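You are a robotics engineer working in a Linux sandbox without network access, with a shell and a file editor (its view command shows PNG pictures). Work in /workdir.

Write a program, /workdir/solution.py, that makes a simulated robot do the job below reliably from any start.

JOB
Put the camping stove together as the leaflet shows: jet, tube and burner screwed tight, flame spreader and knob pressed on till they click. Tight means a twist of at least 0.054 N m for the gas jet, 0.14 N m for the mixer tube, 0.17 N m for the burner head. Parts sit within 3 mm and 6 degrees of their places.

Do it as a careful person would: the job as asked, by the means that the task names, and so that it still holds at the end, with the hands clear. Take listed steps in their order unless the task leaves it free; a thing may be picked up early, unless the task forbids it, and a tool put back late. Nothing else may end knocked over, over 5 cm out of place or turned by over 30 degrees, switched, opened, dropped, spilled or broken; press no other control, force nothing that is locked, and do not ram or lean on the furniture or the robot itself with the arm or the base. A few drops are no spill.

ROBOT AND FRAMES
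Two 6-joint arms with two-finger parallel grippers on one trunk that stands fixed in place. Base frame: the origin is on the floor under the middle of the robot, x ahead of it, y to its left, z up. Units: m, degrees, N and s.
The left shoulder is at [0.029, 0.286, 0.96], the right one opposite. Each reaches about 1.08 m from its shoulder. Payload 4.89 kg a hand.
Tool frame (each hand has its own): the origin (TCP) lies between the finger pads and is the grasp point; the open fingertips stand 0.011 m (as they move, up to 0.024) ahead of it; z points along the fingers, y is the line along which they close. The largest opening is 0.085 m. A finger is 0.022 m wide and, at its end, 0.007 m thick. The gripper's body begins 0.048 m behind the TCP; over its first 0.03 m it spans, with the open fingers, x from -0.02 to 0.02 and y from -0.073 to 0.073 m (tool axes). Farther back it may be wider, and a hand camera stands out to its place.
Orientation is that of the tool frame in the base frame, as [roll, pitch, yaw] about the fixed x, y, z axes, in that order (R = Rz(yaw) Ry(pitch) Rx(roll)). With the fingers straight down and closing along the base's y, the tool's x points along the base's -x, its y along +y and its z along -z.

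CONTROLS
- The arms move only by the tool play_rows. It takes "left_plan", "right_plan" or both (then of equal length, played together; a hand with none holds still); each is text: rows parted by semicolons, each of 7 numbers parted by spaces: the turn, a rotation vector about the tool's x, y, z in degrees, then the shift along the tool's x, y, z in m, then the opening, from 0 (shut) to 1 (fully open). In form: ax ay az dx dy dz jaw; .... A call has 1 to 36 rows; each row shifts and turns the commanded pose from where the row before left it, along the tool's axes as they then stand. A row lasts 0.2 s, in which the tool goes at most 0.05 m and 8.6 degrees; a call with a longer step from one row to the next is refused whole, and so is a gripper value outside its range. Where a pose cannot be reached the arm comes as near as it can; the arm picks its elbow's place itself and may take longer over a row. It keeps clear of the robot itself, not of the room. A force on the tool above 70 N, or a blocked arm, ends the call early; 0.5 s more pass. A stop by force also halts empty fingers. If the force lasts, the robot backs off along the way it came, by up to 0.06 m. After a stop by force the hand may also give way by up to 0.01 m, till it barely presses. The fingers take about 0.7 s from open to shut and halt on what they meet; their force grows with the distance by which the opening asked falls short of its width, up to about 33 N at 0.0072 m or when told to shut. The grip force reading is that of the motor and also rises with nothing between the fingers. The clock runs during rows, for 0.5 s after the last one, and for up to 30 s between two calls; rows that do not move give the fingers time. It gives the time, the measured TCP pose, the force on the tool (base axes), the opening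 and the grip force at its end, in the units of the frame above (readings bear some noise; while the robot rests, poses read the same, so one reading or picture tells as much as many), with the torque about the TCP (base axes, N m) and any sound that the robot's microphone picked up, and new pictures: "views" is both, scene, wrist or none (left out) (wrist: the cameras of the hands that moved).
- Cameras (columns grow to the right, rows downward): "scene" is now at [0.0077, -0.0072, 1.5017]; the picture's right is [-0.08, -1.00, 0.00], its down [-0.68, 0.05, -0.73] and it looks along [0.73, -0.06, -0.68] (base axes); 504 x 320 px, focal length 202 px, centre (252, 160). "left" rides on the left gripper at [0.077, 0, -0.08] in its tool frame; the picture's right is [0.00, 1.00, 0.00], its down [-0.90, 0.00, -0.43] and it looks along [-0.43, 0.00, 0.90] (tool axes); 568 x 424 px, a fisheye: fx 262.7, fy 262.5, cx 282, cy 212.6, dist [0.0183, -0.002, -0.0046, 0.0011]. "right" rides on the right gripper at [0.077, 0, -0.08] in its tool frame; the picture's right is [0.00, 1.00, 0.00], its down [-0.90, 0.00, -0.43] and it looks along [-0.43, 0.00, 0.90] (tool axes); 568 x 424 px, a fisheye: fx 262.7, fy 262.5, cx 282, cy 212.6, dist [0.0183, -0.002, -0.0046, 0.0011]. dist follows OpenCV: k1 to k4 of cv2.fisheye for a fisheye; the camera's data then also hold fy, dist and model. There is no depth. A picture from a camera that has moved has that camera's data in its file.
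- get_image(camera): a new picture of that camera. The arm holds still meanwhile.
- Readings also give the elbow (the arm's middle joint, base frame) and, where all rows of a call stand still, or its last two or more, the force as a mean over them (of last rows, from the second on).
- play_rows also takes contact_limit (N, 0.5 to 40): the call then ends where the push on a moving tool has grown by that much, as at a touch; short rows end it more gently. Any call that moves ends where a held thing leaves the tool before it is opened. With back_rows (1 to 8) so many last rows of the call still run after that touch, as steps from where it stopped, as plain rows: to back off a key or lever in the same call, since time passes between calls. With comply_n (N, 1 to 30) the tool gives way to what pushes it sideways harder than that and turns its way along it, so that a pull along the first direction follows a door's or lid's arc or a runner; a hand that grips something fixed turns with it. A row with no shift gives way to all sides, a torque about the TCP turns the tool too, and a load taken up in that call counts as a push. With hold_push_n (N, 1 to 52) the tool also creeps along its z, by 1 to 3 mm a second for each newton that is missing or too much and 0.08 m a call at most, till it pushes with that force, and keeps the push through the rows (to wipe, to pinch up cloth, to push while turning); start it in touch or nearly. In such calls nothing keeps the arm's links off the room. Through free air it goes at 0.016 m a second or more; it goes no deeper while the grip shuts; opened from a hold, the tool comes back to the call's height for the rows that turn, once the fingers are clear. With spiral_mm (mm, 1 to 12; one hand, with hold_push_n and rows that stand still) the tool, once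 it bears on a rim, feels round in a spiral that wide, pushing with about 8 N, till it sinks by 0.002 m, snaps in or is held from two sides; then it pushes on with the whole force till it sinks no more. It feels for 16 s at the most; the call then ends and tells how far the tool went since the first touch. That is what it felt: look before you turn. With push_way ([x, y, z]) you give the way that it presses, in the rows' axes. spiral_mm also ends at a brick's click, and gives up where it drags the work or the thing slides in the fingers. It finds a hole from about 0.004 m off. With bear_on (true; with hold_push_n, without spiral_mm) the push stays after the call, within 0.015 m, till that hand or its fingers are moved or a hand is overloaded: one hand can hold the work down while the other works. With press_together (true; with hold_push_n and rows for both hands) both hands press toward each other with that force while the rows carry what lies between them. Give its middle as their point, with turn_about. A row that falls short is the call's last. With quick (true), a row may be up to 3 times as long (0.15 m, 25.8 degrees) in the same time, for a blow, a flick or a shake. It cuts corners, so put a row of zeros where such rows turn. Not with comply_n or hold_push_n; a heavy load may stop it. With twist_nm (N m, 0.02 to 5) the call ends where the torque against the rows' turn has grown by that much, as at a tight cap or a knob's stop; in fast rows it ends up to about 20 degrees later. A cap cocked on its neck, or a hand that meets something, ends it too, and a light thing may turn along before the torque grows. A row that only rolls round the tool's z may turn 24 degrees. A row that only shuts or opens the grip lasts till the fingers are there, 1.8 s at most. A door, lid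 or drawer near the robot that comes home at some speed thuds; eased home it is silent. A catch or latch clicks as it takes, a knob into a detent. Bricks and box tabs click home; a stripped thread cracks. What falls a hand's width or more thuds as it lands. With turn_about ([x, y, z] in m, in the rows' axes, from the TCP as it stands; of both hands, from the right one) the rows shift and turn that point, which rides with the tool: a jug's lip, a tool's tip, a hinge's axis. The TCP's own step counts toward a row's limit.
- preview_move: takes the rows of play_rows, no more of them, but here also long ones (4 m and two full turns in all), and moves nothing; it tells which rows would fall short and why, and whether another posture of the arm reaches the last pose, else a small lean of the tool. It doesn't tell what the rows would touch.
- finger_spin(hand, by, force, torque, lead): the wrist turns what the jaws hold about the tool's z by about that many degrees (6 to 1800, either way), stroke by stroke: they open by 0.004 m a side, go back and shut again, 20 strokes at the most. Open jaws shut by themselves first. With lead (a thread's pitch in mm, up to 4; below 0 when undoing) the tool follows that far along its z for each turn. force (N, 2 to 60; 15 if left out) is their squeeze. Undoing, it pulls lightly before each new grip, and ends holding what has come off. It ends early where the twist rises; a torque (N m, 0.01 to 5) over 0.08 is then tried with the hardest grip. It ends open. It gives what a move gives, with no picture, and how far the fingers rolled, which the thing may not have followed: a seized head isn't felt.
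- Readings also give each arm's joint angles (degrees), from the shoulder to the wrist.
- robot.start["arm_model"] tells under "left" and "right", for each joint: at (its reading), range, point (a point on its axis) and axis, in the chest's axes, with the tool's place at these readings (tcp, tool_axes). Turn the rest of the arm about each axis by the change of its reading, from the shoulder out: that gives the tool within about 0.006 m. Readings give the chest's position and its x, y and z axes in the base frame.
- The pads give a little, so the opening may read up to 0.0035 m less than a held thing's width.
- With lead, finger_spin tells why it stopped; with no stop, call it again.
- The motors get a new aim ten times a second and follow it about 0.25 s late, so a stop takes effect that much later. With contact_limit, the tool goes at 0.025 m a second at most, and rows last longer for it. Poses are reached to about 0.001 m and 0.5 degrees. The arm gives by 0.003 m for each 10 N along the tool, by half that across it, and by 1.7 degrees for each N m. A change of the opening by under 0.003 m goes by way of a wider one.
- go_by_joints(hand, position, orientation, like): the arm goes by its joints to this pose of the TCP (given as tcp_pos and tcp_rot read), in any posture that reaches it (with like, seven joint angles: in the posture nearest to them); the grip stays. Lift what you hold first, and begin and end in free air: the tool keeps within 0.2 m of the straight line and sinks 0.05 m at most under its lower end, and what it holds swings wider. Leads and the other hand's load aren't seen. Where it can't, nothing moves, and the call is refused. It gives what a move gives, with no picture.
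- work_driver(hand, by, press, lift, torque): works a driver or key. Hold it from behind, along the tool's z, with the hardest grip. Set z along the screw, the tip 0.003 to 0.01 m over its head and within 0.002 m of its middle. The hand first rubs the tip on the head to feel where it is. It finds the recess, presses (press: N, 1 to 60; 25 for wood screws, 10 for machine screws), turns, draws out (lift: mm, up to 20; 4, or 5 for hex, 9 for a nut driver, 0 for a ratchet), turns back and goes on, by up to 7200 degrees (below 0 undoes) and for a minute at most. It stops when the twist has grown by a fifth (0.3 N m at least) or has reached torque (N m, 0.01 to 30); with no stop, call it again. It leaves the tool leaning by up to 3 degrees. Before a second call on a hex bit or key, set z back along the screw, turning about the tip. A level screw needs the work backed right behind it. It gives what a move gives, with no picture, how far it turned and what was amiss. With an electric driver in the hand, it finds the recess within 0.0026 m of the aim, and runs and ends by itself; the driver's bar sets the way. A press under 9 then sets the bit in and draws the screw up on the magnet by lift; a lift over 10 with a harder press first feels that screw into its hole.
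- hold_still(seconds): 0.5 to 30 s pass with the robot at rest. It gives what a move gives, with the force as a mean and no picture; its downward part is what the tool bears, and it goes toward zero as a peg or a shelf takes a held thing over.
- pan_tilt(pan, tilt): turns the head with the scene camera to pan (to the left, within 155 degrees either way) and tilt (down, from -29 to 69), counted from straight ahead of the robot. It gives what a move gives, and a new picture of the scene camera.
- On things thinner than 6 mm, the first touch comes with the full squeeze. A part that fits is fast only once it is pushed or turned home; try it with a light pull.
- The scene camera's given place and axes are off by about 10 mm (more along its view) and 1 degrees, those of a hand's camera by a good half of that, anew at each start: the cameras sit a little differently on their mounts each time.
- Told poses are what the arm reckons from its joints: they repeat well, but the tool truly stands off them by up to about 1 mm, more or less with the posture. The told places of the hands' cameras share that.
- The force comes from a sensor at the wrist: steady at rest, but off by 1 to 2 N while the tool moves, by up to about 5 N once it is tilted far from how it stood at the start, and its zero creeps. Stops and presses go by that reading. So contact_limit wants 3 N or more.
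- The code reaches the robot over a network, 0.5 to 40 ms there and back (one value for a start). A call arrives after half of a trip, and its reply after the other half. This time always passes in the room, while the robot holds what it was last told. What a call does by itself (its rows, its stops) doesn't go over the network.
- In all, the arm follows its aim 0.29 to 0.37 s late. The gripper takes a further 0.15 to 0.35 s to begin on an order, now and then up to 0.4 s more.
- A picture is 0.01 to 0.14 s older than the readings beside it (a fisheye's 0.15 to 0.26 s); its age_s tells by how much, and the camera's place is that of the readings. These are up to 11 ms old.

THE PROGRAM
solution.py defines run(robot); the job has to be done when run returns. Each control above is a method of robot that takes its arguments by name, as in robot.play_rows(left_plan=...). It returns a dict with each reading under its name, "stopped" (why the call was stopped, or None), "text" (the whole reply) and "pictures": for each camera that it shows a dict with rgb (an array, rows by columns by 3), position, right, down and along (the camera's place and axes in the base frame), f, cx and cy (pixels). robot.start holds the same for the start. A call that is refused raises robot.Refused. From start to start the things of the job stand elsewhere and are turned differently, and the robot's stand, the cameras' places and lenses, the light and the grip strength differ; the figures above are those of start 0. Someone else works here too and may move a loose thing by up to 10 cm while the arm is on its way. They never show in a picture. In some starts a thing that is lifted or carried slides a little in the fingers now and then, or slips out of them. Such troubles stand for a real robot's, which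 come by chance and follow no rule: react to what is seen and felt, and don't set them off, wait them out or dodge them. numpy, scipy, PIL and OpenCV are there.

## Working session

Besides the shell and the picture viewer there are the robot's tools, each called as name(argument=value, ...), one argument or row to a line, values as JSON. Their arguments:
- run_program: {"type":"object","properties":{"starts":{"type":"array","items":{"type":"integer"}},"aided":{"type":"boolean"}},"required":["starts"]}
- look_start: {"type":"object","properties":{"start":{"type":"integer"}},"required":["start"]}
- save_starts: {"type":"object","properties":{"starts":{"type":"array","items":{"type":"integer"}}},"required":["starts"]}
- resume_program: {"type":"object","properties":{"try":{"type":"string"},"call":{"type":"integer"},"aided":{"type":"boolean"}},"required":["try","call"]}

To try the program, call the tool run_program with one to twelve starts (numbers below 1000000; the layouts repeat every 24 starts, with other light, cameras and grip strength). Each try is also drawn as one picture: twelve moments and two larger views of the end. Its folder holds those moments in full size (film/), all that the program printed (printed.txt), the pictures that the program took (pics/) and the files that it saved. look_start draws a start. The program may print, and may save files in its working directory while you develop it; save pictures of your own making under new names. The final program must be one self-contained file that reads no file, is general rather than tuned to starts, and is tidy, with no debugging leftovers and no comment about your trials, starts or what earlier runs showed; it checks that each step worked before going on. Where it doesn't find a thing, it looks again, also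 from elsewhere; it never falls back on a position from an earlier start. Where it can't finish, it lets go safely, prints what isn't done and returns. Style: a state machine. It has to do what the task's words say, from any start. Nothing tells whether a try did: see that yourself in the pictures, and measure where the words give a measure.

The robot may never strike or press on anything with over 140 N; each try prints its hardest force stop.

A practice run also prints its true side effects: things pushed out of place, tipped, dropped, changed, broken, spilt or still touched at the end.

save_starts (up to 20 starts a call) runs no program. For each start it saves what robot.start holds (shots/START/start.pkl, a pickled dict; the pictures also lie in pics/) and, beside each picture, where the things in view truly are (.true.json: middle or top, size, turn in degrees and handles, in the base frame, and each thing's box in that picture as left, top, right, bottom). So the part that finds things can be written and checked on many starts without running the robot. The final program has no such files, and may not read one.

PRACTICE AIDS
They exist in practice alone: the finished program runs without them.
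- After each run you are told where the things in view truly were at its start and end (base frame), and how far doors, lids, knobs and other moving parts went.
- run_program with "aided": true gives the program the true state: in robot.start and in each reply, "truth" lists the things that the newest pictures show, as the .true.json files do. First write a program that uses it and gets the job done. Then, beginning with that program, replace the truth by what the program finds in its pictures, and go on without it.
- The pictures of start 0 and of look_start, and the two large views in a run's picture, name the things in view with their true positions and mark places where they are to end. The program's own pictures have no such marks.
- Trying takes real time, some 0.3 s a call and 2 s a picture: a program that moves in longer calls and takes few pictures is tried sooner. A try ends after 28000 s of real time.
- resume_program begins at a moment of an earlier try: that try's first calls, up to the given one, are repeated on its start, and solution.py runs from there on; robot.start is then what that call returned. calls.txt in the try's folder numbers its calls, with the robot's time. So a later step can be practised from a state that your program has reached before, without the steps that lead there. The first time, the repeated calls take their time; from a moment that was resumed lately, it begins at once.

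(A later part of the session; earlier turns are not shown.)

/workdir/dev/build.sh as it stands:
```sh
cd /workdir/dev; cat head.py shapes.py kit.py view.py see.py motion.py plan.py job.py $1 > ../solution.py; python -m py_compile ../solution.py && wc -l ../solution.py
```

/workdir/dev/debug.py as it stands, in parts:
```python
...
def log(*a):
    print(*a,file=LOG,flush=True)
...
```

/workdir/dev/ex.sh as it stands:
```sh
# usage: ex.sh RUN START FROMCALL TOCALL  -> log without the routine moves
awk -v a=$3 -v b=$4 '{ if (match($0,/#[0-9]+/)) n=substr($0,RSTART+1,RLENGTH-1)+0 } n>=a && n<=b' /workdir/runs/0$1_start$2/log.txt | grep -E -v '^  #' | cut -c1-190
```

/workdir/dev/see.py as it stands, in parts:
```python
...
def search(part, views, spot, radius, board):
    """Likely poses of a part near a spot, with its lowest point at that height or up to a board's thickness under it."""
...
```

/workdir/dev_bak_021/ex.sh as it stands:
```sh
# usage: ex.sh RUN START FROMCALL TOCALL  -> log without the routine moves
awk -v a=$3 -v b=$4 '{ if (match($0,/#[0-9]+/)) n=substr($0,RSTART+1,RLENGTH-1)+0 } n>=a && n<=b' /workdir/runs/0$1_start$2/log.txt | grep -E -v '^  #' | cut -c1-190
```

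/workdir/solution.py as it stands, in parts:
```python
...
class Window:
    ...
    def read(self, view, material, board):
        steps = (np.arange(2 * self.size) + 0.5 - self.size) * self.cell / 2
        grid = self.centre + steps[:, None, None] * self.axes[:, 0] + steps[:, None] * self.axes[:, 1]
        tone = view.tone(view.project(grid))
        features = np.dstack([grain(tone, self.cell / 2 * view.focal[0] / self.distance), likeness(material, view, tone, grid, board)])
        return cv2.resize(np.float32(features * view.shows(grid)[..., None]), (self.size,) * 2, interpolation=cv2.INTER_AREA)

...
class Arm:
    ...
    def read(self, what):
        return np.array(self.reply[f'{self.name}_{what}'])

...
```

run_program(
  starts=[38,39,41,42,44,45],
  aided=true,
)

```text
start 38: the program ran to its end; ended at 1375 s after 703 calls; force stops 0; side effects: none; picture: runs/025_start38/film.png
truly, at the start (base frame, m): pot support middle [0.832, -0.111, 0.805], turned 180.0 degrees; pot support middle [0.832, -0.163, 0.805], turned 180.0 degrees; pot support middle [0.832, -0.215, 0.805], turned 180.0 degrees; priming dish middle [0.616, 0.007, 0.744], turned 97.0 degrees; wick ring middle [0.79, 0.304, 0.745], turned -179.0 degrees; air collar middle [0.639, 0.069, 0.755], turned 121.0 degrees; wind guard middle [0.658, 0.293, 0.749], turned 146.0 degrees; gas jet middle [0.717, 0.295, 0.746], turned 22.0 degrees; mixer tube middle [0.873, 0.112, 0.774], turned 117.0 degrees; burner head middle [0.913, -0.265, 0.757], turned 159.0 degrees; flame spreader middle [0.666, -0.223, 0.762], turned -114.0 degrees; stove base middle [0.774, 0.0, 0.77], turned -90.0 degrees; stove kit board middle [0.775, 0.0, 0.754], turned -90.0 degrees
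truly, at the end (base frame, m): pot support middle [0.754, -0.039, 0.816], turned -123.0 degrees; pot support middle [0.758, 0.041, 0.816], turned 117.0 degrees; pot support middle [0.825, -0.004, 0.816], turned -4.0 degrees; priming dish middle [0.779, 0.0, 0.771], turned 95.0 degrees; wick ring middle [0.779, 0.0, 0.774], turned 151.0 degrees; air collar middle [0.779, 0.0, 0.791], turned 150.0 degrees; wind guard middle [0.78, 0.0, 0.822], turned 148.0 degrees; mixer tube middle [0.779, 0.0, 0.804], turned -154.0 degrees; burner head middle [0.779, 0.0, 0.83], turned -179.0 degrees; flame spreader middle [0.779, 0.0, 0.847], turned -103.0 degrees; valve knob middle [0.702, 0.005, 0.783], turned 95.0 degrees; door middle [0.15, -0.672, 0.999], turned to 0.0 degrees (shut 0.0, open 100.0)
truly, parts that move: door turns from 0 (shut) to 100 (open) degrees: 0 at the start, 0 to 0 on the way, 0 at the end
insert: left arm: stopped in row 20 (left hand): the held thing left the tool; the commanded pose is now the measured one
The stove is put together.

start 39: the program ran to its end; ended at 1364 s after 679 calls; force stops 0; side effects: none; picture: runs/025_start39/film.png
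truly, at the start (base frame, m): pot support middle [0.882, -0.261, 0.805], turned 180.0 degrees; pot support middle [0.882, -0.313, 0.805], turned 180.0 degrees; pot support middle [0.882, -0.365, 0.805], turned 180.0 degrees; priming dish middle [0.676, -0.137, 0.75], turned 42.0 degrees; wick ring middle [0.752, 0.051, 0.756], turned 142.0 degrees; air collar middle [0.729, 0.149, 0.747], turned -35.0 degrees; wind guard middle [0.86, 0.132, 0.749], turned -79.0 degrees; gas jet middle [0.798, 0.079, 0.76], turned 170.0 degrees; mixer tube middle [0.771, -0.034, 0.774], turned 90.0 degrees; burner head middle [0.941, -0.157, 0.766], turned 105.0 degrees; flame spreader middle [0.671, -0.22, 0.751], turned 101.0 degrees; valve knob middle [0.727, -0.413, 0.749], turned -12.0 degrees
truly, at the end (base frame, m): pot support middle [0.807, -0.112, 0.816], turned 120.0 degrees; pot support middle [0.81, -0.19, 0.816], turned -120.0 degrees; priming dish middle [0.831, -0.15, 0.771], turned 54.0 degrees; wick ring middle [0.831, -0.151, 0.774], turned 95.0 degrees; air collar middle [0.831, -0.151, 0.791], turned -58.0 degrees; wind guard middle [0.831, -0.151, 0.822], turned -144.0 degrees; gas jet middle [0.831, -0.151, 0.792], turned 153.0 degrees; mixer tube middle [0.831, -0.151, 0.804], turned 83.0 degrees; burner head middle [0.831, -0.151, 0.83], turned 81.0 degrees; flame spreader middle [0.831, -0.151, 0.847], turned 104.0 degrees; valve knob middle [0.753, -0.151, 0.783], turned 86.0 degrees
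inspect: the wick ring is no longer where it was
The stove is put together.

start 41: the program ran to its end; ended at 1406 s after 721 calls; force stops 0; side effects: none; picture: runs/025_start41/film.png
truly, at the start (base frame, m): pot support middle [0.932, -0.161, 0.805], turned 180.0 degrees; pot support middle [0.932, -0.213, 0.805], turned 180.0 degrees; pot support middle [0.932, -0.265, 0.805], turned 180.0 degrees; priming dish middle [0.73, 0.033, 0.751], turned 100.0 degrees; wick ring middle [0.828, 0.231, 0.745], turned 156.0 degrees; air collar middle [0.746, -0.059, 0.758], turned 136.0 degrees; wind guard middle [0.95, 0.075, 0.76], turned -90.0 degrees; gas jet middle [0.814, 0.124, 0.76], turned 144.0 degrees; mixer tube middle [0.752, 0.243, 0.763], turned -55.0 degrees; burner head middle [0.85, -0.224, 0.766], turned 174.0 degrees; flame spreader middle [0.829, -0.355, 0.751], turned -120.0 degrees; valve knob middle [0.729, -0.16, 0.749], turned 142.0 degrees; stove base middle [0.874, -0.05, 0.77], turned -90.0 degrees; stove kit board middle [0.875, -0.05, 0.754], turned -90.0 degrees
truly, at the end (base frame, m): pot support middle [0.924, -0.05, 0.816], turned 0.0 degrees; pot support middle [0.856, -0.091, 0.816], turned -120.0 degrees; pot support middle [0.855, -0.011, 0.816], turned 120.0 degrees; priming dish middle [0.879, -0.05, 0.771], turned 117.0 degrees; wick ring middle [0.878, -0.05, 0.774], turned -169.0 degrees; air collar middle [0.878, -0.05, 0.791], turned 134.0 degrees; wind guard middle [0.878, -0.049, 0.822], turned -100.0 degrees; mixer tube middle [0.878, -0.05, 0.804], turned -84.0 degrees; burner head middle [0.878, -0.05, 0.83], turned 160.0 degrees; valve knob middle [0.8, -0.05, 0.783], turned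 159.0 degrees; door middle [0.25, -0.722, 0.999], turned to 0.0 degrees (shut 0.0, open 100.0)
truly, parts that move: door turns from 0 (shut) to 100 (open) degrees: 0 at the start, 0 to 0 on the way, 0 at the end
The stove is put together.

start 42: the program ran to its end; ended at 1706 s after 901 calls; force stops 0; side effects: none; picture: runs/025_start42/film.png
truly, at the start (base frame, m): pot support middle [0.932, -0.111, 0.805], turned 180.0 degrees; pot support middle [0.932, -0.163, 0.805], turned 180.0 degrees; pot support middle [0.932, -0.215, 0.805], turned 180.0 degrees; priming dish middle [0.978, 0.207, 0.755], turned 171.0 degrees; wick ring middle [0.761, 0.147, 0.756], turned -24.0 degrees; air collar middle [0.916, 0.301, 0.747], turned 81.0 degrees; wind guard middle [0.79, 0.249, 0.76], turned 19.0 degrees; gas jet middle [0.869, 0.248, 0.76], turned 123.0 degrees; mixer tube middle [0.703, 0.163, 0.763], turned 50.0 degrees; burner head middle [0.724, -0.175, 0.757], turned -93.0 degrees; flame spreader middle [0.842, -0.213, 0.762], turned 123.0 degrees; valve knob middle [0.965, -0.285, 0.749], turned 151.0 degrees; stove base middle [0.874, 0.0, 0.77], turned -90.0 degrees
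truly, at the end (base frame, m): pot support middle [0.858, 0.04, 0.816], turned 118.0 degrees; pot support middle [0.925, -0.003, 0.816], turned -2.0 degrees; pot support middle [0.857, -0.039, 0.816], turned -122.0 degrees; priming dish middle [0.879, -0.001, 0.771], turned 161.0 degrees; wick ring middle [0.879, 0.0, 0.774], turned -37.0 degrees; air collar middle [0.879, -0.001, 0.791], turned 48.0 degrees; wind guard middle [0.879, -0.001, 0.822], turned -6.0 degrees; mixer tube middle [0.88, -0.001, 0.804], turned 49.0 degrees; burner head middle [0.88, -0.001, 0.83], turned 8.0 degrees; flame spreader middle [0.88, -0.001, 0.847], turned 134.0 degrees; valve knob middle [0.802, 0.002, 0.783], turned 172.0 degrees; door middle [0.25, -0.672, 0.999], turned to 0.0 degrees (shut 0.0, open 100.0)
truly, parts that move: door turns from 0 (shut) to 100 (open) degrees: 0 at the start, 0 to 0 on the way, 0 at the end
pick: right arm: stopped in row 5 (right hand): the held thing left the tool; the commanded pose is now the measured one
The stove is put together.

start 44: the program ran to its end; ended at 1342 s after 648 calls; force stops 0; side effects: none; picture: runs/025_start44/film.png
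truly, at the start (base frame, m): pot support middle [0.832, -0.111, 0.805], turned 180.0 degrees; pot support middle [0.832, -0.163, 0.805], turned 180.0 degrees; pot support middle [0.832, -0.215, 0.805], turned 180.0 degrees; priming dish middle [0.638, 0.062, 0.753], turned 103.0 degrees; wick ring middle [0.827, 0.325, 0.745], turned 5.0 degrees; air collar middle [0.623, 0.183, 0.747], turned -23.0 degrees; wind guard middle [0.688, 0.221, 0.76], turned -169.0 degrees; mixer tube middle [0.892, -0.027, 0.774], turned -36.0 degrees; burner head middle [0.649, -0.17, 0.766], turned -61.0 degrees; flame spreader middle [0.901, -0.224, 0.762], turned -87.0 degrees; valve knob middle [0.801, -0.3, 0.749], turned 147.0 degrees; stove base middle [0.774, 0.0, 0.77], turned -90.0 degrees
truly, at the end (base frame, m): pot support middle [0.761, -0.041, 0.816], turned -120.0 degrees; pot support middle [0.762, 0.04, 0.816], turned 120.0 degrees; pot support middle [0.83, 0.0, 0.816], turned 0.0 degrees; priming dish middle [0.783, 0.0, 0.771], turned 126.0 degrees; wick ring middle [0.783, -0.001, 0.774], turned -31.0 degrees; air collar middle [0.784, 0.0, 0.791], turned -42.0 degrees; wind guard middle [0.783, -0.001, 0.822], turned 166.0 degrees; mixer tube middle [0.783, 0.0, 0.804], turned -36.0 degrees; burner head middle [0.783, 0.0, 0.83], turned -79.0 degrees; flame spreader middle [0.783, 0.0, 0.847], turned -73.0 degrees; valve knob middle [0.705, 0.0, 0.783], turned 169.0 degrees; door middle [0.15, -0.672, 0.999], turned to 0.0 degrees (shut 0.0, open 100.0)
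truly, parts that move: door turns from 0 (shut) to 100 (open) degrees: 0 at the start, 0 to 0 on the way, 0 at the end
The stove is put together.

start 45: the program ran to its end; ended at 1496 s after 731 calls; force stops 0; side effects: none; picture: runs/025_start45/film.png
truly, at the start (base frame, m): pot support middle [0.832, -0.161, 0.805], turned 180.0 degrees; pot support middle [0.832, -0.213, 0.805], turned 180.0 degrees; pot support middle [0.832, -0.265, 0.805], turned 180.0 degrees; priming dish middle [0.651, 0.268, 0.744], turned 127.0 degrees; wick ring middle [0.741, 0.227, 0.745], turned -132.0 degrees; air collar middle [0.861, 0.125, 0.758], turned -78.0 degrees; wind guard middle [0.616, 0.136, 0.749], turned 11.0 degrees; gas jet middle [0.635, 0.054, 0.746], turned -108.0 degrees; mixer tube middle [0.805, 0.23, 0.763], turned -77.0 degrees; burner head middle [0.686, -0.274, 0.766], turned 63.0 degrees; flame spreader middle [0.61, -0.234, 0.751], turned -2.0 degrees; valve knob middle [0.617, -0.126, 0.749], turned 18.0 degrees; stove base middle [0.774, -0.05, 0.77], turned -90.0 degrees; stove kit board middle [0.775, -0.05, 0.754], turned -90.0 degrees
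truly, at the end (base frame, m): pot support middle [0.753, -0.094, 0.816], turned -124.0 degrees; pot support middle [0.756, -0.014, 0.816], turned 116.0 degrees; pot support middle [0.823, -0.057, 0.816], turned -4.0 degrees; priming dish middle [0.777, -0.055, 0.771], turned 101.0 degrees; wick ring middle [0.777, -0.055, 0.774], turned 156.0 degrees; air collar middle [0.777, -0.055, 0.791], turned -93.0 degrees; wind guard middle [0.777, -0.055, 0.822], turned -3.0 degrees; mixer tube middle [0.777, -0.055, 0.804], turned -97.0 degrees; burner head middle [0.777, -0.055, 0.83], turned 46.0 degrees; flame spreader middle [0.777, -0.055, 0.847], turned 8.0 degrees; valve knob middle [0.699, -0.05, 0.783], turned 16.0 degrees
pick: right arm: stopped in row 4 (right hand): the held thing left the tool; the commanded pose is now the measured one
The stove is put together.
```

```bash
cd /workdir/dev; python sum.py 25; grep -h "seated" ../runs/025_start41/log.txt | tail -6;  grep -h "seated" ../runs/025_start39/log.txt | tail -3
```

```text
025_start38 jet:c8.4,t54/36 jet:3pecks 
    #207 insert left arm: stopped in row 20 (left hand): the held thing left the tool; the commanded pose is no head:c4.0,t29/40 support:3pecks support:3pecks support:3pecks END 703 calls 2021 s real 167 cpu 564 MB
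025_start39 ring:#71 False 0.01 
    #73 inspect the wick ring is no longer where it was jet:3pecks support:3pecks support:3pecks support:3pecks END 679 calls 1949 s real 165 cpu 575 MB
025_start41 jet:3pecks guard:#338 SLID [ 2.64  0.06 -0.25] [-0.   1.5  0. ] now [877.79 -49.08 850.65] 1 [[0.876, -0.049, 0.853], 3] guard:6pecks support:c11.3,t2/0 @set_down#564:support support:3pecks support:3pecks support:3pecks support:3pecks END 721 calls 2027 s real 141 cpu 563 MB
025_start42 ring:#83 SLID [-0.58  0.04  3.47] [ 0.08 -1.75 -0.  ] now [880.15  -0.96 803.64] 2 [[0.879, 0.0, 0.805], 1] jet:3pecks 
    #466 pick right arm: stopped in row 5 (right hand): the held thing left the tool; the commanded pose is now head cpu 46 head:c6.0,t47/44 support:c11.7,t3/0 @set_down#737:support support:3pecks support:3pecks support:3pecks support:3pecks END 901 calls 2417 s real 183 cpu 598 MB
025_start44 jet:c8.1,t58/32 jet:3pecks tube:#221 SLID [1.77 0.09 1.2 ] [-0.23  0.98  0.03] now [778.76  -0.03 835.97] 1 [[0.779, 0.0, 0.834], 1] support:3pecks support:3pecks support:3pecks END 648 calls 1920 s real 133 cpu 563 MB
025_start45 jet:c10.8,t11/0 jet:c9.9,t2/0 
    #111 pick right arm: stopped in row 4 (right hand): the held thing left the tool; the commanded pose is now jet cpu 96 jet:c9.8,t12/0 @set_down#173:jet jet:c7.1,t54/36 jet:3pecks support:3pecks support:3pecks support:3pecks END 731 calls 2167 s real 259 cpu 617 MB
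  seated True [[0.879, -0.05, 0.83], 0, [0.815, 0.845]]
  seated True [[0.878, -0.05, 0.847], 0, [0.836, 0.859]]
  seated True [[0.8, -0.05, 0.783], 0, [0.774, 0.792]]
  seated True [[0.924, -0.05, 0.816], 0, [0.762, 0.87]]
  seated True [[0.855, -0.011, 0.816], 0, [0.762, 0.87]]
  seated True [[0.856, -0.091, 0.816], 2, [0.762, 0.871]]
  seated True [[0.877, -0.151, 0.816], 0, [0.762, 0.87]]
  seated True [[0.807, -0.112, 0.816], 1, [0.762, 0.871]]
  seated True [[0.81, -0.19, 0.816], 2, [0.761, 0.871]]
```

```bash
cd /workdir/dev; f(){ awk -v a=$3 -v b=$4 '{ if (match($0,/#[0-9]+/)) n=substr($0,RSTART+1,RLENGTH-1)+0 } n>=a && n<=b' /workdir/runs/0$1_start$2/log.txt | cut -c1-200; }; f 25 45 102 122 | grep -v '^  stove'; sh ex.sh 25 45 123 215 | grep -v -E '^  stove|@choose'; echo;  f 25 42 465 475; sh ex.sh 25 42 476 540 | grep -v -E '^  stove|@choose'
```

```text
  #102 L 216.8 n9  p=0.6369,0.0538,0.8152 r=-179.9,0.2,-81.2 F=0.3,0.1,-0.1 Tz=-0.01 w=0.0848  
  refit True [635.69  53.24 746.22] tilt 90 score 1.01 sh 0.29 ([0.635, 0.054, 0.746], 90)
  plan right c10.8 tilt 11/0 roll -134/87 open 17/25 held [-2.25 -0.   23.49] to ('down', array([680.06,  41.64, 757.39]), 90)
  #104 L 233.7 n19  p=0.4712,0.39,0.999 r=-179.9,0.3,-165.5 F=0.0,-0.3,0.0 Tz=-0.02 w=0.0848  
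  cpu 13
@inspect #104 gas jet right
  #105 R 238.9 n22  p=0.6327,0.0559,0.8185 r=-180.0,-0.3,89.3 F=0.0,-0.8,0.1 Tz=0.0 w=0.0853  
  #106 R 240.3 n4  p=0.6327,0.0558,0.8185 r=-180.0,-0.3,89.3 F=0.2,-0.7,-0.1 Tz=0.0 w=0.0853  
  #108 R 242.8 n9  p=0.6326,0.0559,0.8184 r=179.8,0.0,-150.8 F=-0.2,-0.2,-1.0 Tz=0.01 w=0.0853  
  #110 R 245.3 n9  p=0.6326,0.0558,0.8182 r=180.0,0.1,-30.7 F=0.2,0.0,-0.2 Tz=0.0 w=0.0853  
  refit True [635.84  53.62 745.57] tilt 90 score 0.97 sh 0.24 ([0.635, 0.054, 0.746], 90)
  plan right c9.9 tilt 2/0 roll 44/-93 open 17/25 held [ 2.25  0.   23.49] to ('down', array([680.06,  41.64, 757.39]), 90)
  cpu 12
@pick #111 gas jet right
  #112 R 263.2 n26  p=0.6278,0.0538,0.805 r=178.4,0.1,164.9 F=0.2,-0.2,-0.1 Tz=0.01 w=0.0172  
  still True 0.87 shown 1.00
  #114 R 264.5 n3  p=0.628,0.0539,0.7973 r=178.4,0.1,164.9 F=-0.3,-0.4,-0.3 Tz=-0.01 w=0.0172  
  #115 R 266.5 n7 cont=7 p=0.6283,0.0548,0.7699 r=178.4,0.1,164.9 F=-0.1,-0.4,0.3 Tz=0.01 w=0.0172  
  #116 R 267.8 n1  p=0.6283,0.0555,0.7719 r=178.3,0.2,165.0 F=-0.5,0.3,4.3 Tz=-0.01 w=0.0092  
  #117 R 268.9 n5  p=0.6284,0.0537,0.7824 r=178.4,0.1,164.9 F=0.5,-0.7,-0.3 Tz=0.01 w=0.0044 stopped in row 4 (right hand): the held thing left the tool 
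TROUBLE pick right arm: stopped in row 4 (right hand): the held thing left the tool; the commanded pose is now the measured one
@recover #117 gas jet right
  #118 R 269.7 n1  p=0.6281,0.0538,0.784 r=178.4,0.1,164.9 F=0.1,-0.4,-1.1 Tz=0.0 w=0.0044  
  #119 R 270.9 n1  p=0.6281,0.0538,0.7841 r=178.4,0.1,164.9 F=0.2,-0.5,-0.5 Tz=-0.01 w=0.0124  
  #120 R 272.4 n4  p=0.6277,0.0529,0.8188 r=178.4,0.1,164.9 F=0.3,-0.9,-1.0 Tz=-0.01 w=0.0124  
@survey #120 gas jet right
  #121 R 276.9 n19  p=0.469,-0.3898,1.0003 r=179.9,-0.1,165.2 F=0.4,0.0,-0.6 Tz=0.0 w=0.0848  
  #122 L 281.5 n19  p=0.6808,0.2985,0.9448 r=-179.6,-0.3,-59.0 F=-0.1,-0.1,0.2 Tz=-0.02 w=0.0848  
  found [775.5  -50.29 750.99] llar[861 124 757]t0 knob[ 617 -126  748]t0 uard[616 135 747]t0 head[ 686 -274  765]t0 ader[ 610 -234  751]t0 tube[805 229 762]t0  jet[635  52 744]t98
  seated False [[0.635, 0.053, 0.746], 90, [0.737, 0.755]]
  cpu 96
  plan rough None
@inspect #158 gas jet left
  refit True [635.46  52.52 746.01] tilt 90 score 1.00 sh 0.30 ([0.635, 0.053, 0.746], 90)
  plan left c9.8 tilt 12/0 roll 171/39 open 17/25 held [-2.25 -0.   22.49] to ('down', array([680.06,  41.64, 757.39]), 90)
  cpu 13
@pick #165 gas jet left
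  still True 1.10 shown 1.00
@set_down #173 gas jet left
  LOWER gas jet offset 0 miss [-0.08 -0.03  0.23] push [ 0.6 -0.6  2.1] aimed 0.0
  plan rough left c6.4 tilt 54/36 roll -141/-4 open 25/25 held [ 0.61  0.   32.59] to 0
@inspect #180 gas jet left
  refit True [678.08  50.63 756.56] tilt 90 score 1.08 sh 0.29 ([0.678, 0.051, 0.757], 90)
  plan left c7.1 tilt 54/36 roll -136/-4 open 25/25 held [ 0.61  0.   34.09] to 0
@pick #187 gas jet left
  still True 1.05 shown 1.00
@insert #196 gas jet left
  LOWER gas jet offset [ 1.71  4.7  -0.  ] miss [1.96 4.75 3.76] push [ 0.  -0.1  0.8] aimed 0.0
  LOWER gas jet offset [-1.7  -4.7   0.01] miss [-2.3  -5.59  3.62] push [ 0.6 -0.5  1.6] aimed 0.0

  #465 R 876.9 n9  p=0.7246,-0.1755,0.824 r=-180.0,0.1,-50.8 F=-0.2,0.0,0.3 Tz=0.03 w=0.0853  
  refit True [ 724.51 -175.49  756.72] tilt 65 score 0.81 sh 0.32 ([0.724, -0.175, 0.757], 64)
  plan right c2.6 tilt 49/16 roll 144/0 open 49/49 held [ 6.34 -0.   39.31] to 0
@pick #466 burner head right
  #467 R 888.3 n36  p=0.7106,-0.1907,0.8044 r=-178.5,-48.9,43.3 F=-0.2,-0.3,2.9 Tz=0.15 w=0.0493  
  #468 R 889.8 n4  p=0.7105,-0.1906,0.8045 r=-178.6,-48.8,43.4 F=-0.6,0.0,2.9 Tz=0.1 w=0.0493  
  still True 0.94 shown 1.00
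  #470 R 891.1 n3  p=0.7102,-0.1907,0.7973 r=-178.6,-48.8,43.4 F=-0.9,-0.1,3.5 Tz=0.08 w=0.0493  
  #471 R 892.3 n3  p=0.7112,-0.1902,0.7992 r=-178.6,-48.8,43.4 F=-0.9,-0.2,3.2 Tz=0.08 w=0.0493  
  #472 R 893.6 n3  p=0.7102,-0.1909,0.7994 r=-178.6,-48.9,43.4 F=-0.9,-0.2,3.2 Tz=0.07 w=0.0493  
  #473 R 894.9 n3  p=0.7102,-0.1909,0.7994 r=-178.6,-48.8,43.4 F=-0.7,-0.3,3.2 Tz=0.1 w=0.0493  
  #474 R 896.9 n7 cont=7 p=0.7106,-0.1902,0.7716 r=-178.6,-48.9,43.4 F=-0.5,-0.4,3.6 Tz=0.14 w=0.0493  
  #475 R 898.8 n1  p=0.7105,-0.1902,0.7717 r=-178.6,-48.9,43.4 F=-0.8,-0.1,3.9 Tz=0.09 w=0.0375  
TROUBLE pick right arm: stopped in row 5 (right hand): the held thing left the tool; the commanded pose is now the measured one
@recover #476 burner head right
@survey #479 burner head right
  found [875.43  -0.52 751.11] knob[ 965 -285  748]t0 head[ 728 -194  758]t90 ader[ 842 -213  762]t0
  seated False [[0.729, -0.194, 0.758], 90, [0.731, 0.785]]
  cpu 46
  plan rough right c6.0 tilt 51/40 roll -69/89 open 49/49 held [-14.78   0.    39.32] to 0
@inspect #516 burner head right
  refit True [ 728.84 -194.19  757.99] tilt 90 score 0.76 sh 0.25 ([0.729, -0.194, 0.758], 90)
  plan right c6.0 tilt 47/44 roll -68/88 open 49/49 held [-15.98  -0.    38.25] to 0
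@pick #523 burner head right
  still True 0.96 shown 1.00
@insert #532 burner head right
  LOWER burner head offset [0. 0. 0.] miss [-0.04  0.43  0.69] push [0.4 0.1 2.2] aimed 3.0
```

```bash
cd /workdir/dev; cat > scr.py <<'E'
import glob,re,sys,numpy as np
from scipy.spatial.transform import Rotation as Ro
for d in sorted(sum([glob.glob(f'/workdir/runs/{int(a):03d}_start*') for a in sys.argv[1:]],[])):
    out=[]; on=False
    for l in open(d+'/log.txt'):
        if l.startswith('@'):
            if on and n: out.append(f'{part}:{tot:.0f}/{n} T{tz:.2f}/{tmax:.2f}')
            on=l.startswith('@screw'); part=l.split()[-2]; tot=0; n=0; prev=None; tz=tmax=0
            if on: last=True
        elif on and (m:=re.search(r' r=(\S+) F=(\S+) Tz=(\S+) w=(\S+)',l)):
            R=Ro.from_euler('xyz',eval(m[1]),degrees=True); yaw=eval(m[1])[2]
            if 'hold=' in l:
                dy=(prev-yaw)%360; dy=dy-360 if dy>330 else dy; tot+=dy; n+='twis' in l; tz=float(m[3]); tmax=max(tmax,tz)
            prev=yaw
        elif 'seated' in l and 'last' in dir() and last and out:
            m=re.search(r'\[([0-9.]+), ([0-9.]+)\]\]',l); out.append('z'+(m[1] if m else '?')); last=False
    print(d.split('start')[1],' '.join(out))
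E
python scr.py 21 24 25
```

```text
26 jet:1114/4 T0.15/0.15 z0.783 tube:1139/6 T0.24/0.24 z0.781 head:1098/4 T0.34/0.34 z0.815
28 jet:1065/9 T0.15/0.15 z0.783 tube:1134/11 T0.27/0.27 z0.781 head:1139/10 T0.26/0.26 z0.815
3 jet:1098/10 T0.13/0.13 z0.783 tube:1104/5 T0.25/0.25 z0.781 z0.818 head:1104/4 T0.27/0.27 z0.815
32 jet:1114/5 T0.14/0.14 z0.783 tube:1142/6 T0.26/0.26 z0.781 z0.818 head:1118/4 T0.32/0.32 z0.815
46 jet:1103/10 T0.17/0.17 z0.783 tube:1082/4 T0.26/0.26 z0.781 head:1105/4 T0.36/0.36 z0.815
7 jet:1176/5 T0.13/0.13 z0.783 tube:1091/4 T0.20/0.20 z0.781 head:1134/4 T0.29/0.29 z0.815
29 jet:1074/9 T0.23/0.23 z0.783 tube:1073/9 T0.21/0.21 z0.781 head:1113/10 T0.31/0.31 z0.815
30 jet:1081/4 T0.09/0.09 z0.783 tube:1083/4 T0.23/0.23 z0.781 head:1109/4 T0.27/0.27 z0.815
33 jet:1089/4 T0.18/0.18 z0.783 tube:1122/5 T0.26/0.26 z0.781 head:1098/4 T0.29/0.29 z0.815
34 jet:1103/4 T0.09/0.09 z0.783 tube:1139/5 T0.25/0.25 z0.781 head:1105/4 T0.32/0.32 z0.815
36 jet:1114/4 T0.13/0.13 z0.783 tube:1116/5 T0.25/0.25 z0.781 head:1114/4 T0.32/0.32 z0.815
37 jet:1079/4 T0.13/0.13 z0.783 z0.784 tube:1107/4 T0.25/0.25 z0.781 head:1124/4 T0.35/0.35 z0.815
38 jet:1078/4 T0.11/0.11 z0.783 tube:1076/6 T0.26/0.26 z0.781 head:1110/4 T0.28/0.28 z0.815
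39 jet:1090/4 T0.19/0.19 z0.783 tube:1083/4 T0.25/0.25 z0.781 head:1114/4 T0.33/0.33 z0.815
41 jet:1116/5 T0.18/0.18 z0.783 tube:1082/4 T0.23/0.23 z0.781 head:1105/4 T0.34/0.34 z0.815
42 jet:1121/11 T0.13/0.13 z0.783 tube:1113/10 T0.23/0.23 z0.781 head:1116/10 T0.34/0.34 z0.815
44 jet:1146/5 T0.14/0.14 z0.783 tube:1100/4 T0.20/0.20 z0.781 head:1105/4 T0.28/0.28 z0.815
45 jet:1099/4 T0.10/0.10 z0.783 tube:1100/4 T0.23/0.23 z0.781 head:1111/4 T0.33/0.33 z0.815
```

```bash
cd /workdir/dev; cat shapes.py; sed -n 1,60p view.py; sh build.sh >/dev/null; python - <<'E'
import re,ast
s=open('/workdir/solution.py').read()
names=set()
for n in ast.walk(ast.parse(s)):
    if isinstance(n,(ast.FunctionDef,ast.ClassDef)): names.add(n.name)
    if isinstance(n,ast.Name) and isinstance(n.ctx,ast.Store): names.add(n.id)
    if isinstance(n,ast.Attribute) and isinstance(n.ctx,ast.Store): names.add(n.attr)
    if isinstance(n,ast.arg): names.add(n.arg)
    if isinstance(n,ast.alias): names.add(n.asname or n.name)
print([n for n in names if len(re.findall(r'\b'+n+r'\b',s))<2])
L=[len(l) for l in s.split('\n')]; print(len(L),[sum(x>k for x in L) for k in (100,110,120,130,140)])
E
python -m pyflakes --version; python -m black --version; python -m pycodestyle --version
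```

```text
# ---------------------------------------------------------------- shapes

RASTER = 0.1


def along(a, b, gap):
    """Evenly spread points between a and b."""
    count = max(int(round(np.linalg.norm(np.subtract(b, a)) / gap)), 1)
    return a + np.outer((np.arange(count) + 0.5) / count, np.subtract(b, a))


def box(x0, x1, y0, y1):
    return [(x0, y0), (x1, y0), (x1, y1), (x0, y1)]


def lifted(flat, z):
    return np.column_stack([flat, np.broadcast_to(z, len(flat))])


class Solid:
    """A body made from a flat outline, set at a place in its shape. Lengths are in mm."""

    def __init__(self, outlines, at, turn):
        self.outlines = [np.array(outline, float) for outline in outlines]
        self.at, self.turn = np.array(at, float), np.eye(3) if turn is None else turn
        self.sides = [(a, b) for o in self.outlines for a, b in zip(o, np.roll(o, -1, axis=0))]
        self.corner = self.outlines[0].min(axis=0) - 1
        size = ((self.outlines[0].max(axis=0) + 1 - self.corner) / RASTER).astype(int)
        drawing = np.zeros(size[::-1], np.uint8)
        cv2.fillPoly(drawing, [np.int32((o - self.corner) / RASTER) for o in self.outlines], 1)
        self.core = cv2.erode(drawing, np.ones((5, 5))).T > 0

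    def placed(self, where):
        solid = copy(self)
        solid.at, solid.turn = where.world(self.at * MM) / MM, where.R @ self.turn
        return solid

    def within(self, u, v):
        i = np.clip((u - self.corner[0]) / RASTER, 0, self.core.shape[0] - 1).astype(int)
        j = np.clip((v - self.corner[1]) / RASTER, 0, self.core.shape[1] - 1).astype(int)
        return self.core[i, j]


class Spun(Solid):
    """A turned body, given by its section (radius, height)."""

    def __init__(self, section, at=(0, 0, 0), turn=None):
        super().__init__([section], at, turn)

    def holds(self, p):
        return self.within(np.maximum(np.hypot(p[..., 0], p[..., 1]), 0.4), p[..., 2])

    @staticmethod
    def circle(r, z, gap):
        count = max(int(2 * np.pi * r / gap), 8)
        ring = np.exp(2j * np.pi * (np.arange(count) + 0.5) / count)
        return lifted(r * np.column_stack([ring.real, ring.imag]), z), lifted(np.column_stack([-ring.imag, ring.real]), 0)

    def edges(self, eye, gap):
        for (before, _), ((r, z), after) in zip(self.sides[-1:] + self.sides, self.sides):
            (dr, dz), length = unit(after - (r, z)), np.linalg.norm(after - (r, z))
            if r > 0 and unit((r, z) - before) @ (dr, dz) < 0.93:
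                yield self.circle(r, z, gap)
            cosine = (r * dz + (eye[2] - z) * dr) / (dz * np.hypot(eye[0], eye[1]) + 1e-9)
            if abs(cosine) < 1 and max(r, after[0]) > 0 and length > gap / 2:
                for angle in bearing(eye) + np.degrees(np.arccos(cosine)) * np.array([1, -1]):
                    line = along((r, z), after, gap) @ [heading(angle), UP]
                    yield line, np.tile(dr * heading(angle) + dz * UP, (len(line), 1))

    def skin(self, gap):
        return np.vstack([self.circle(r, z, gap)[0] for a, b in self.sides for r, z in [a, *along(a, b, gap)]])


class Slab(Solid):
    """A flat outline, perhaps with a hole, drawn out between two heights."""

    def __init__(self, outline, low, high, hole=None, at=(0, 0, 0), turn=None):
        super().__init__([outline] + ([hole] if hole else []), at, turn)
        self.low, self.high = low, high

    def holds(self, p):
        return self.within(p[..., 0], p[..., 1]) & (p[..., 2] > self.low + 0.2) & (p[..., 2] < self.high - 0.2)

    def edges(self, eye, gap):
        for a, b in self.sides:
            corners = np.array([(*b, self.low), (*a, self.low), (*a, self.high), (*b, self.high)])
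            for start, end in zip(corners, corners[1:]):
                line = along(start, end, gap)
                yield line, np.tile(unit(end - start), (len(line), 1))

    def skin(self, gap):
        rim = np.vstack([[a, *along(a, b, gap)] for a, b in self.sides])
        face = (np.argwhere(self.core[::int(gap / RASTER), ::int(gap / RASTER)]) * int(gap / RASTER) * RASTER + self.corner)
        walls = [lifted(rim, z) for z in np.linspace(self.low, self.high, int((self.high - self.low) / gap) + 2)]
        return np.vstack(walls + [lifted(face, self.low), lifted(face, self.high)])


def rod(radius, low, high, **place):
    return Spun([(0, low), (radius, low), (radius, high), (0, high)], **place)


def ring(inner, outer, low, high, **place):
    return Spun([(inner, low), (outer, low), (outer, high), (inner, high)], **place)


class Shape:
    """Solids joined into one body; `covers` take up room but lend no edges. It answers in metres."""

    RAY = np.concatenate([[0], np.arange(0.5, 12, 1), np.arange(12, 70, 1.7)])
    material = None

    def __init__(self, *solids, covers=()):
        self.solids, self.bulk = solids, (*solids, *covers)

    def holds(self, p):
        return np.any([s.holds((p / MM - s.at) @ s.turn) for s in self.bulk], axis=0)

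    def hides(self, p, eye):
        return self.holds(p[:, None] + unit(eye - p)[:, None] * self.RAY[:, None] * MM).any(axis=1)

    def edges(self, eye, gap):
        """Points and directions of the edges that show from `eye`."""
        lines = [((p @ s.turn.T + s.at) * MM, t @ s.turn.T)
                 for s in self.solids for p, t in s.edges((eye / MM - s.at) @ s.turn, gap / MM)]
        points, tangents = map(np.vstack, zip(*lines))
        shown = ~self.hides(points, eye) & (np.abs(dot(unit(eye - points), tangents)) < 0.95)
        return points[shown], tangents[shown]

    @cache
    def skin(self, gap):
        """Points all over the surface."""
        return np.vstack([(s.skin(gap / MM) @ s.turn.T + s.at) * MM for s in self.bulk])


class Wire:
    """Straight edges (mm) that always show."""

    def __init__(self, lines, gap):
        pieces = [(along(np.array(a, float), b, gap) * MM, unit(np.subtract(b, a))) for a, b in lines]
        self.points = np.vstack([p for p, _ in pieces])
        self.tangents = np.vstack([np.tile(t, (len(p), 1)) for p, t in pieces])

    def edges(self, eye, gap):
        return self.points, self.tangents


class Thing:
    """A shape at a place. Without a shape it is just a pose."""

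    def __init__(self, shape, p=(0, 0, 0), R=np.eye(3)):
        self.shape, self.p, self.R = shape, np.array(p, float), R

    def __getitem__(self, index):
        """One or some of many poses."""
        return Thing(self.shape, self.p[index], self.R[index])

    @property
    def axis(self):
        return self.R[..., 2]

    @property
    def middle(self):
        return self.world(self.shape.middle)

    def world(self, points):
        return points @ self.R.T + self.p

    def local(self, points):
        return (points - self.p) @ self.R

    def carry(self, thing):
        """Where a thing is whose place is given in this one's frame."""
        return Thing(thing.shape, self.world(thing.p), self.R @ thing.R)

    def see(self, thing):
        """A thing's place in this one's frame."""
        return Thing(thing.shape, self.local(thing.p), self.R.T @ thing.R)

    def moved(self, shift=0, turn=(0, 0, 0), about=None):
        """A copy, turned (degrees) about a point or its own origin, and shifted."""
        about, R = self.p if about is None else about, Rotation.from_rotvec(turn, degrees=True).as_matrix()
        return Thing(self.shape, about + R @ (self.p - about) + shift, R @ self.R)

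    def skin(self, gap):
        return self.world(self.shape.skin(gap))


def pose(p, R):
    return Thing(None, p, R)


# ---------------------------------------------------------------- pictures

CAMERA_PLACE = np.array([0.077, 0.0, -0.08])
CAMERA_AXES = np.array([[0, 1, 0], [-0.9026, 0, -0.4305], [-0.4305, 0, 0.9026]]).T
FIXED = 1e-5


def sample(image, uv):
    flat = uv.reshape(len(uv), -1, 2).astype(np.float32)
    values = cv2.remap(image, flat, None, cv2.INTER_LINEAR, borderMode=cv2.BORDER_CONSTANT)
    return values.reshape(uv.shape[:-1] + image.shape[2:])


def warmth(tone):
    return np.log(tone[..., 0] / tone[..., 2])


def grain(tone, pixels=1):
    """The edges in an image whose cells are so many pixels wide, as vectors at twice the angle of their run."""
    du, dv = np.gradient(np.log(tone + 0.25), pixels, axis=(0, 1))
    strength = np.sum(du ** 2 + dv ** 2, axis=-1, keepdims=True) ** 0.5
    return np.dstack([np.sum(dv ** 2 - du ** 2, axis=-1), -2 * np.sum(du * dv, axis=-1)]) / (strength * (strength + 0.15) + 1e-6)


class Mount(Thing):
    """A camera's place in its tool frame, and the colour in which it sees the board."""

    def __init__(self):
        super().__init__(None, CAMERA_PLACE, CAMERA_AXES)
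        self.grey = np.full(3, 120, np.float32)


class View:
    """A picture of a hand's camera."""

    def __init__(self, picture, tcp, width, mount):
        told = np.array([picture['right'], picture['down'], picture['along']]).T
        self.hand = pose(tcp, Rotation.from_matrix(told @ CAMERA_AXES.T).as_matrix())
        self.mount, self.width = mount, width
        self.focal = np.array([picture['f'], picture['fy']])
        self.centre = np.array([picture['cx'], picture['cy']]) - 0.5
        self.bend = np.append(picture['dist'][::-1], 1)
        self.rgb = cv2.GaussianBlur(np.asarray(picture['rgb'], np.float32), (0, 0), 0.6)
        self.unmask()

    def unmask(self):
        """Marks as free all that the lens shows beside the gripper."""
        circle = cv2.circle(np.zeros(self.rgb.shape[:2], np.uint8), np.int32(self.centre), int(1.05 * self.focal[0]), 1, -1)
        self.frame = self.free = np.pad(circle[3:-3], ((3, 3), (0, 0)))
        for shape in gripper_pieces(round(self.width / MM)):
            self.mask(self.hand.carry(Thing(shape)))

    def mask(self, thing):
        outline = cv2.convexHull(np.int32(self.project(thing.skin(4 * MM))))
        self.free = cv2.polylines(cv2.fillConvexPoly(self.free.copy(), outline, 0), [outline], True, 0, 5)

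    @property
    def eye(self):
['__getitem__']
1897 [229, 162, 91, 35, 4]
python3.13: No module named pyflakes
python3.13: No module named black
python3.13: No module named pycodestyle
```

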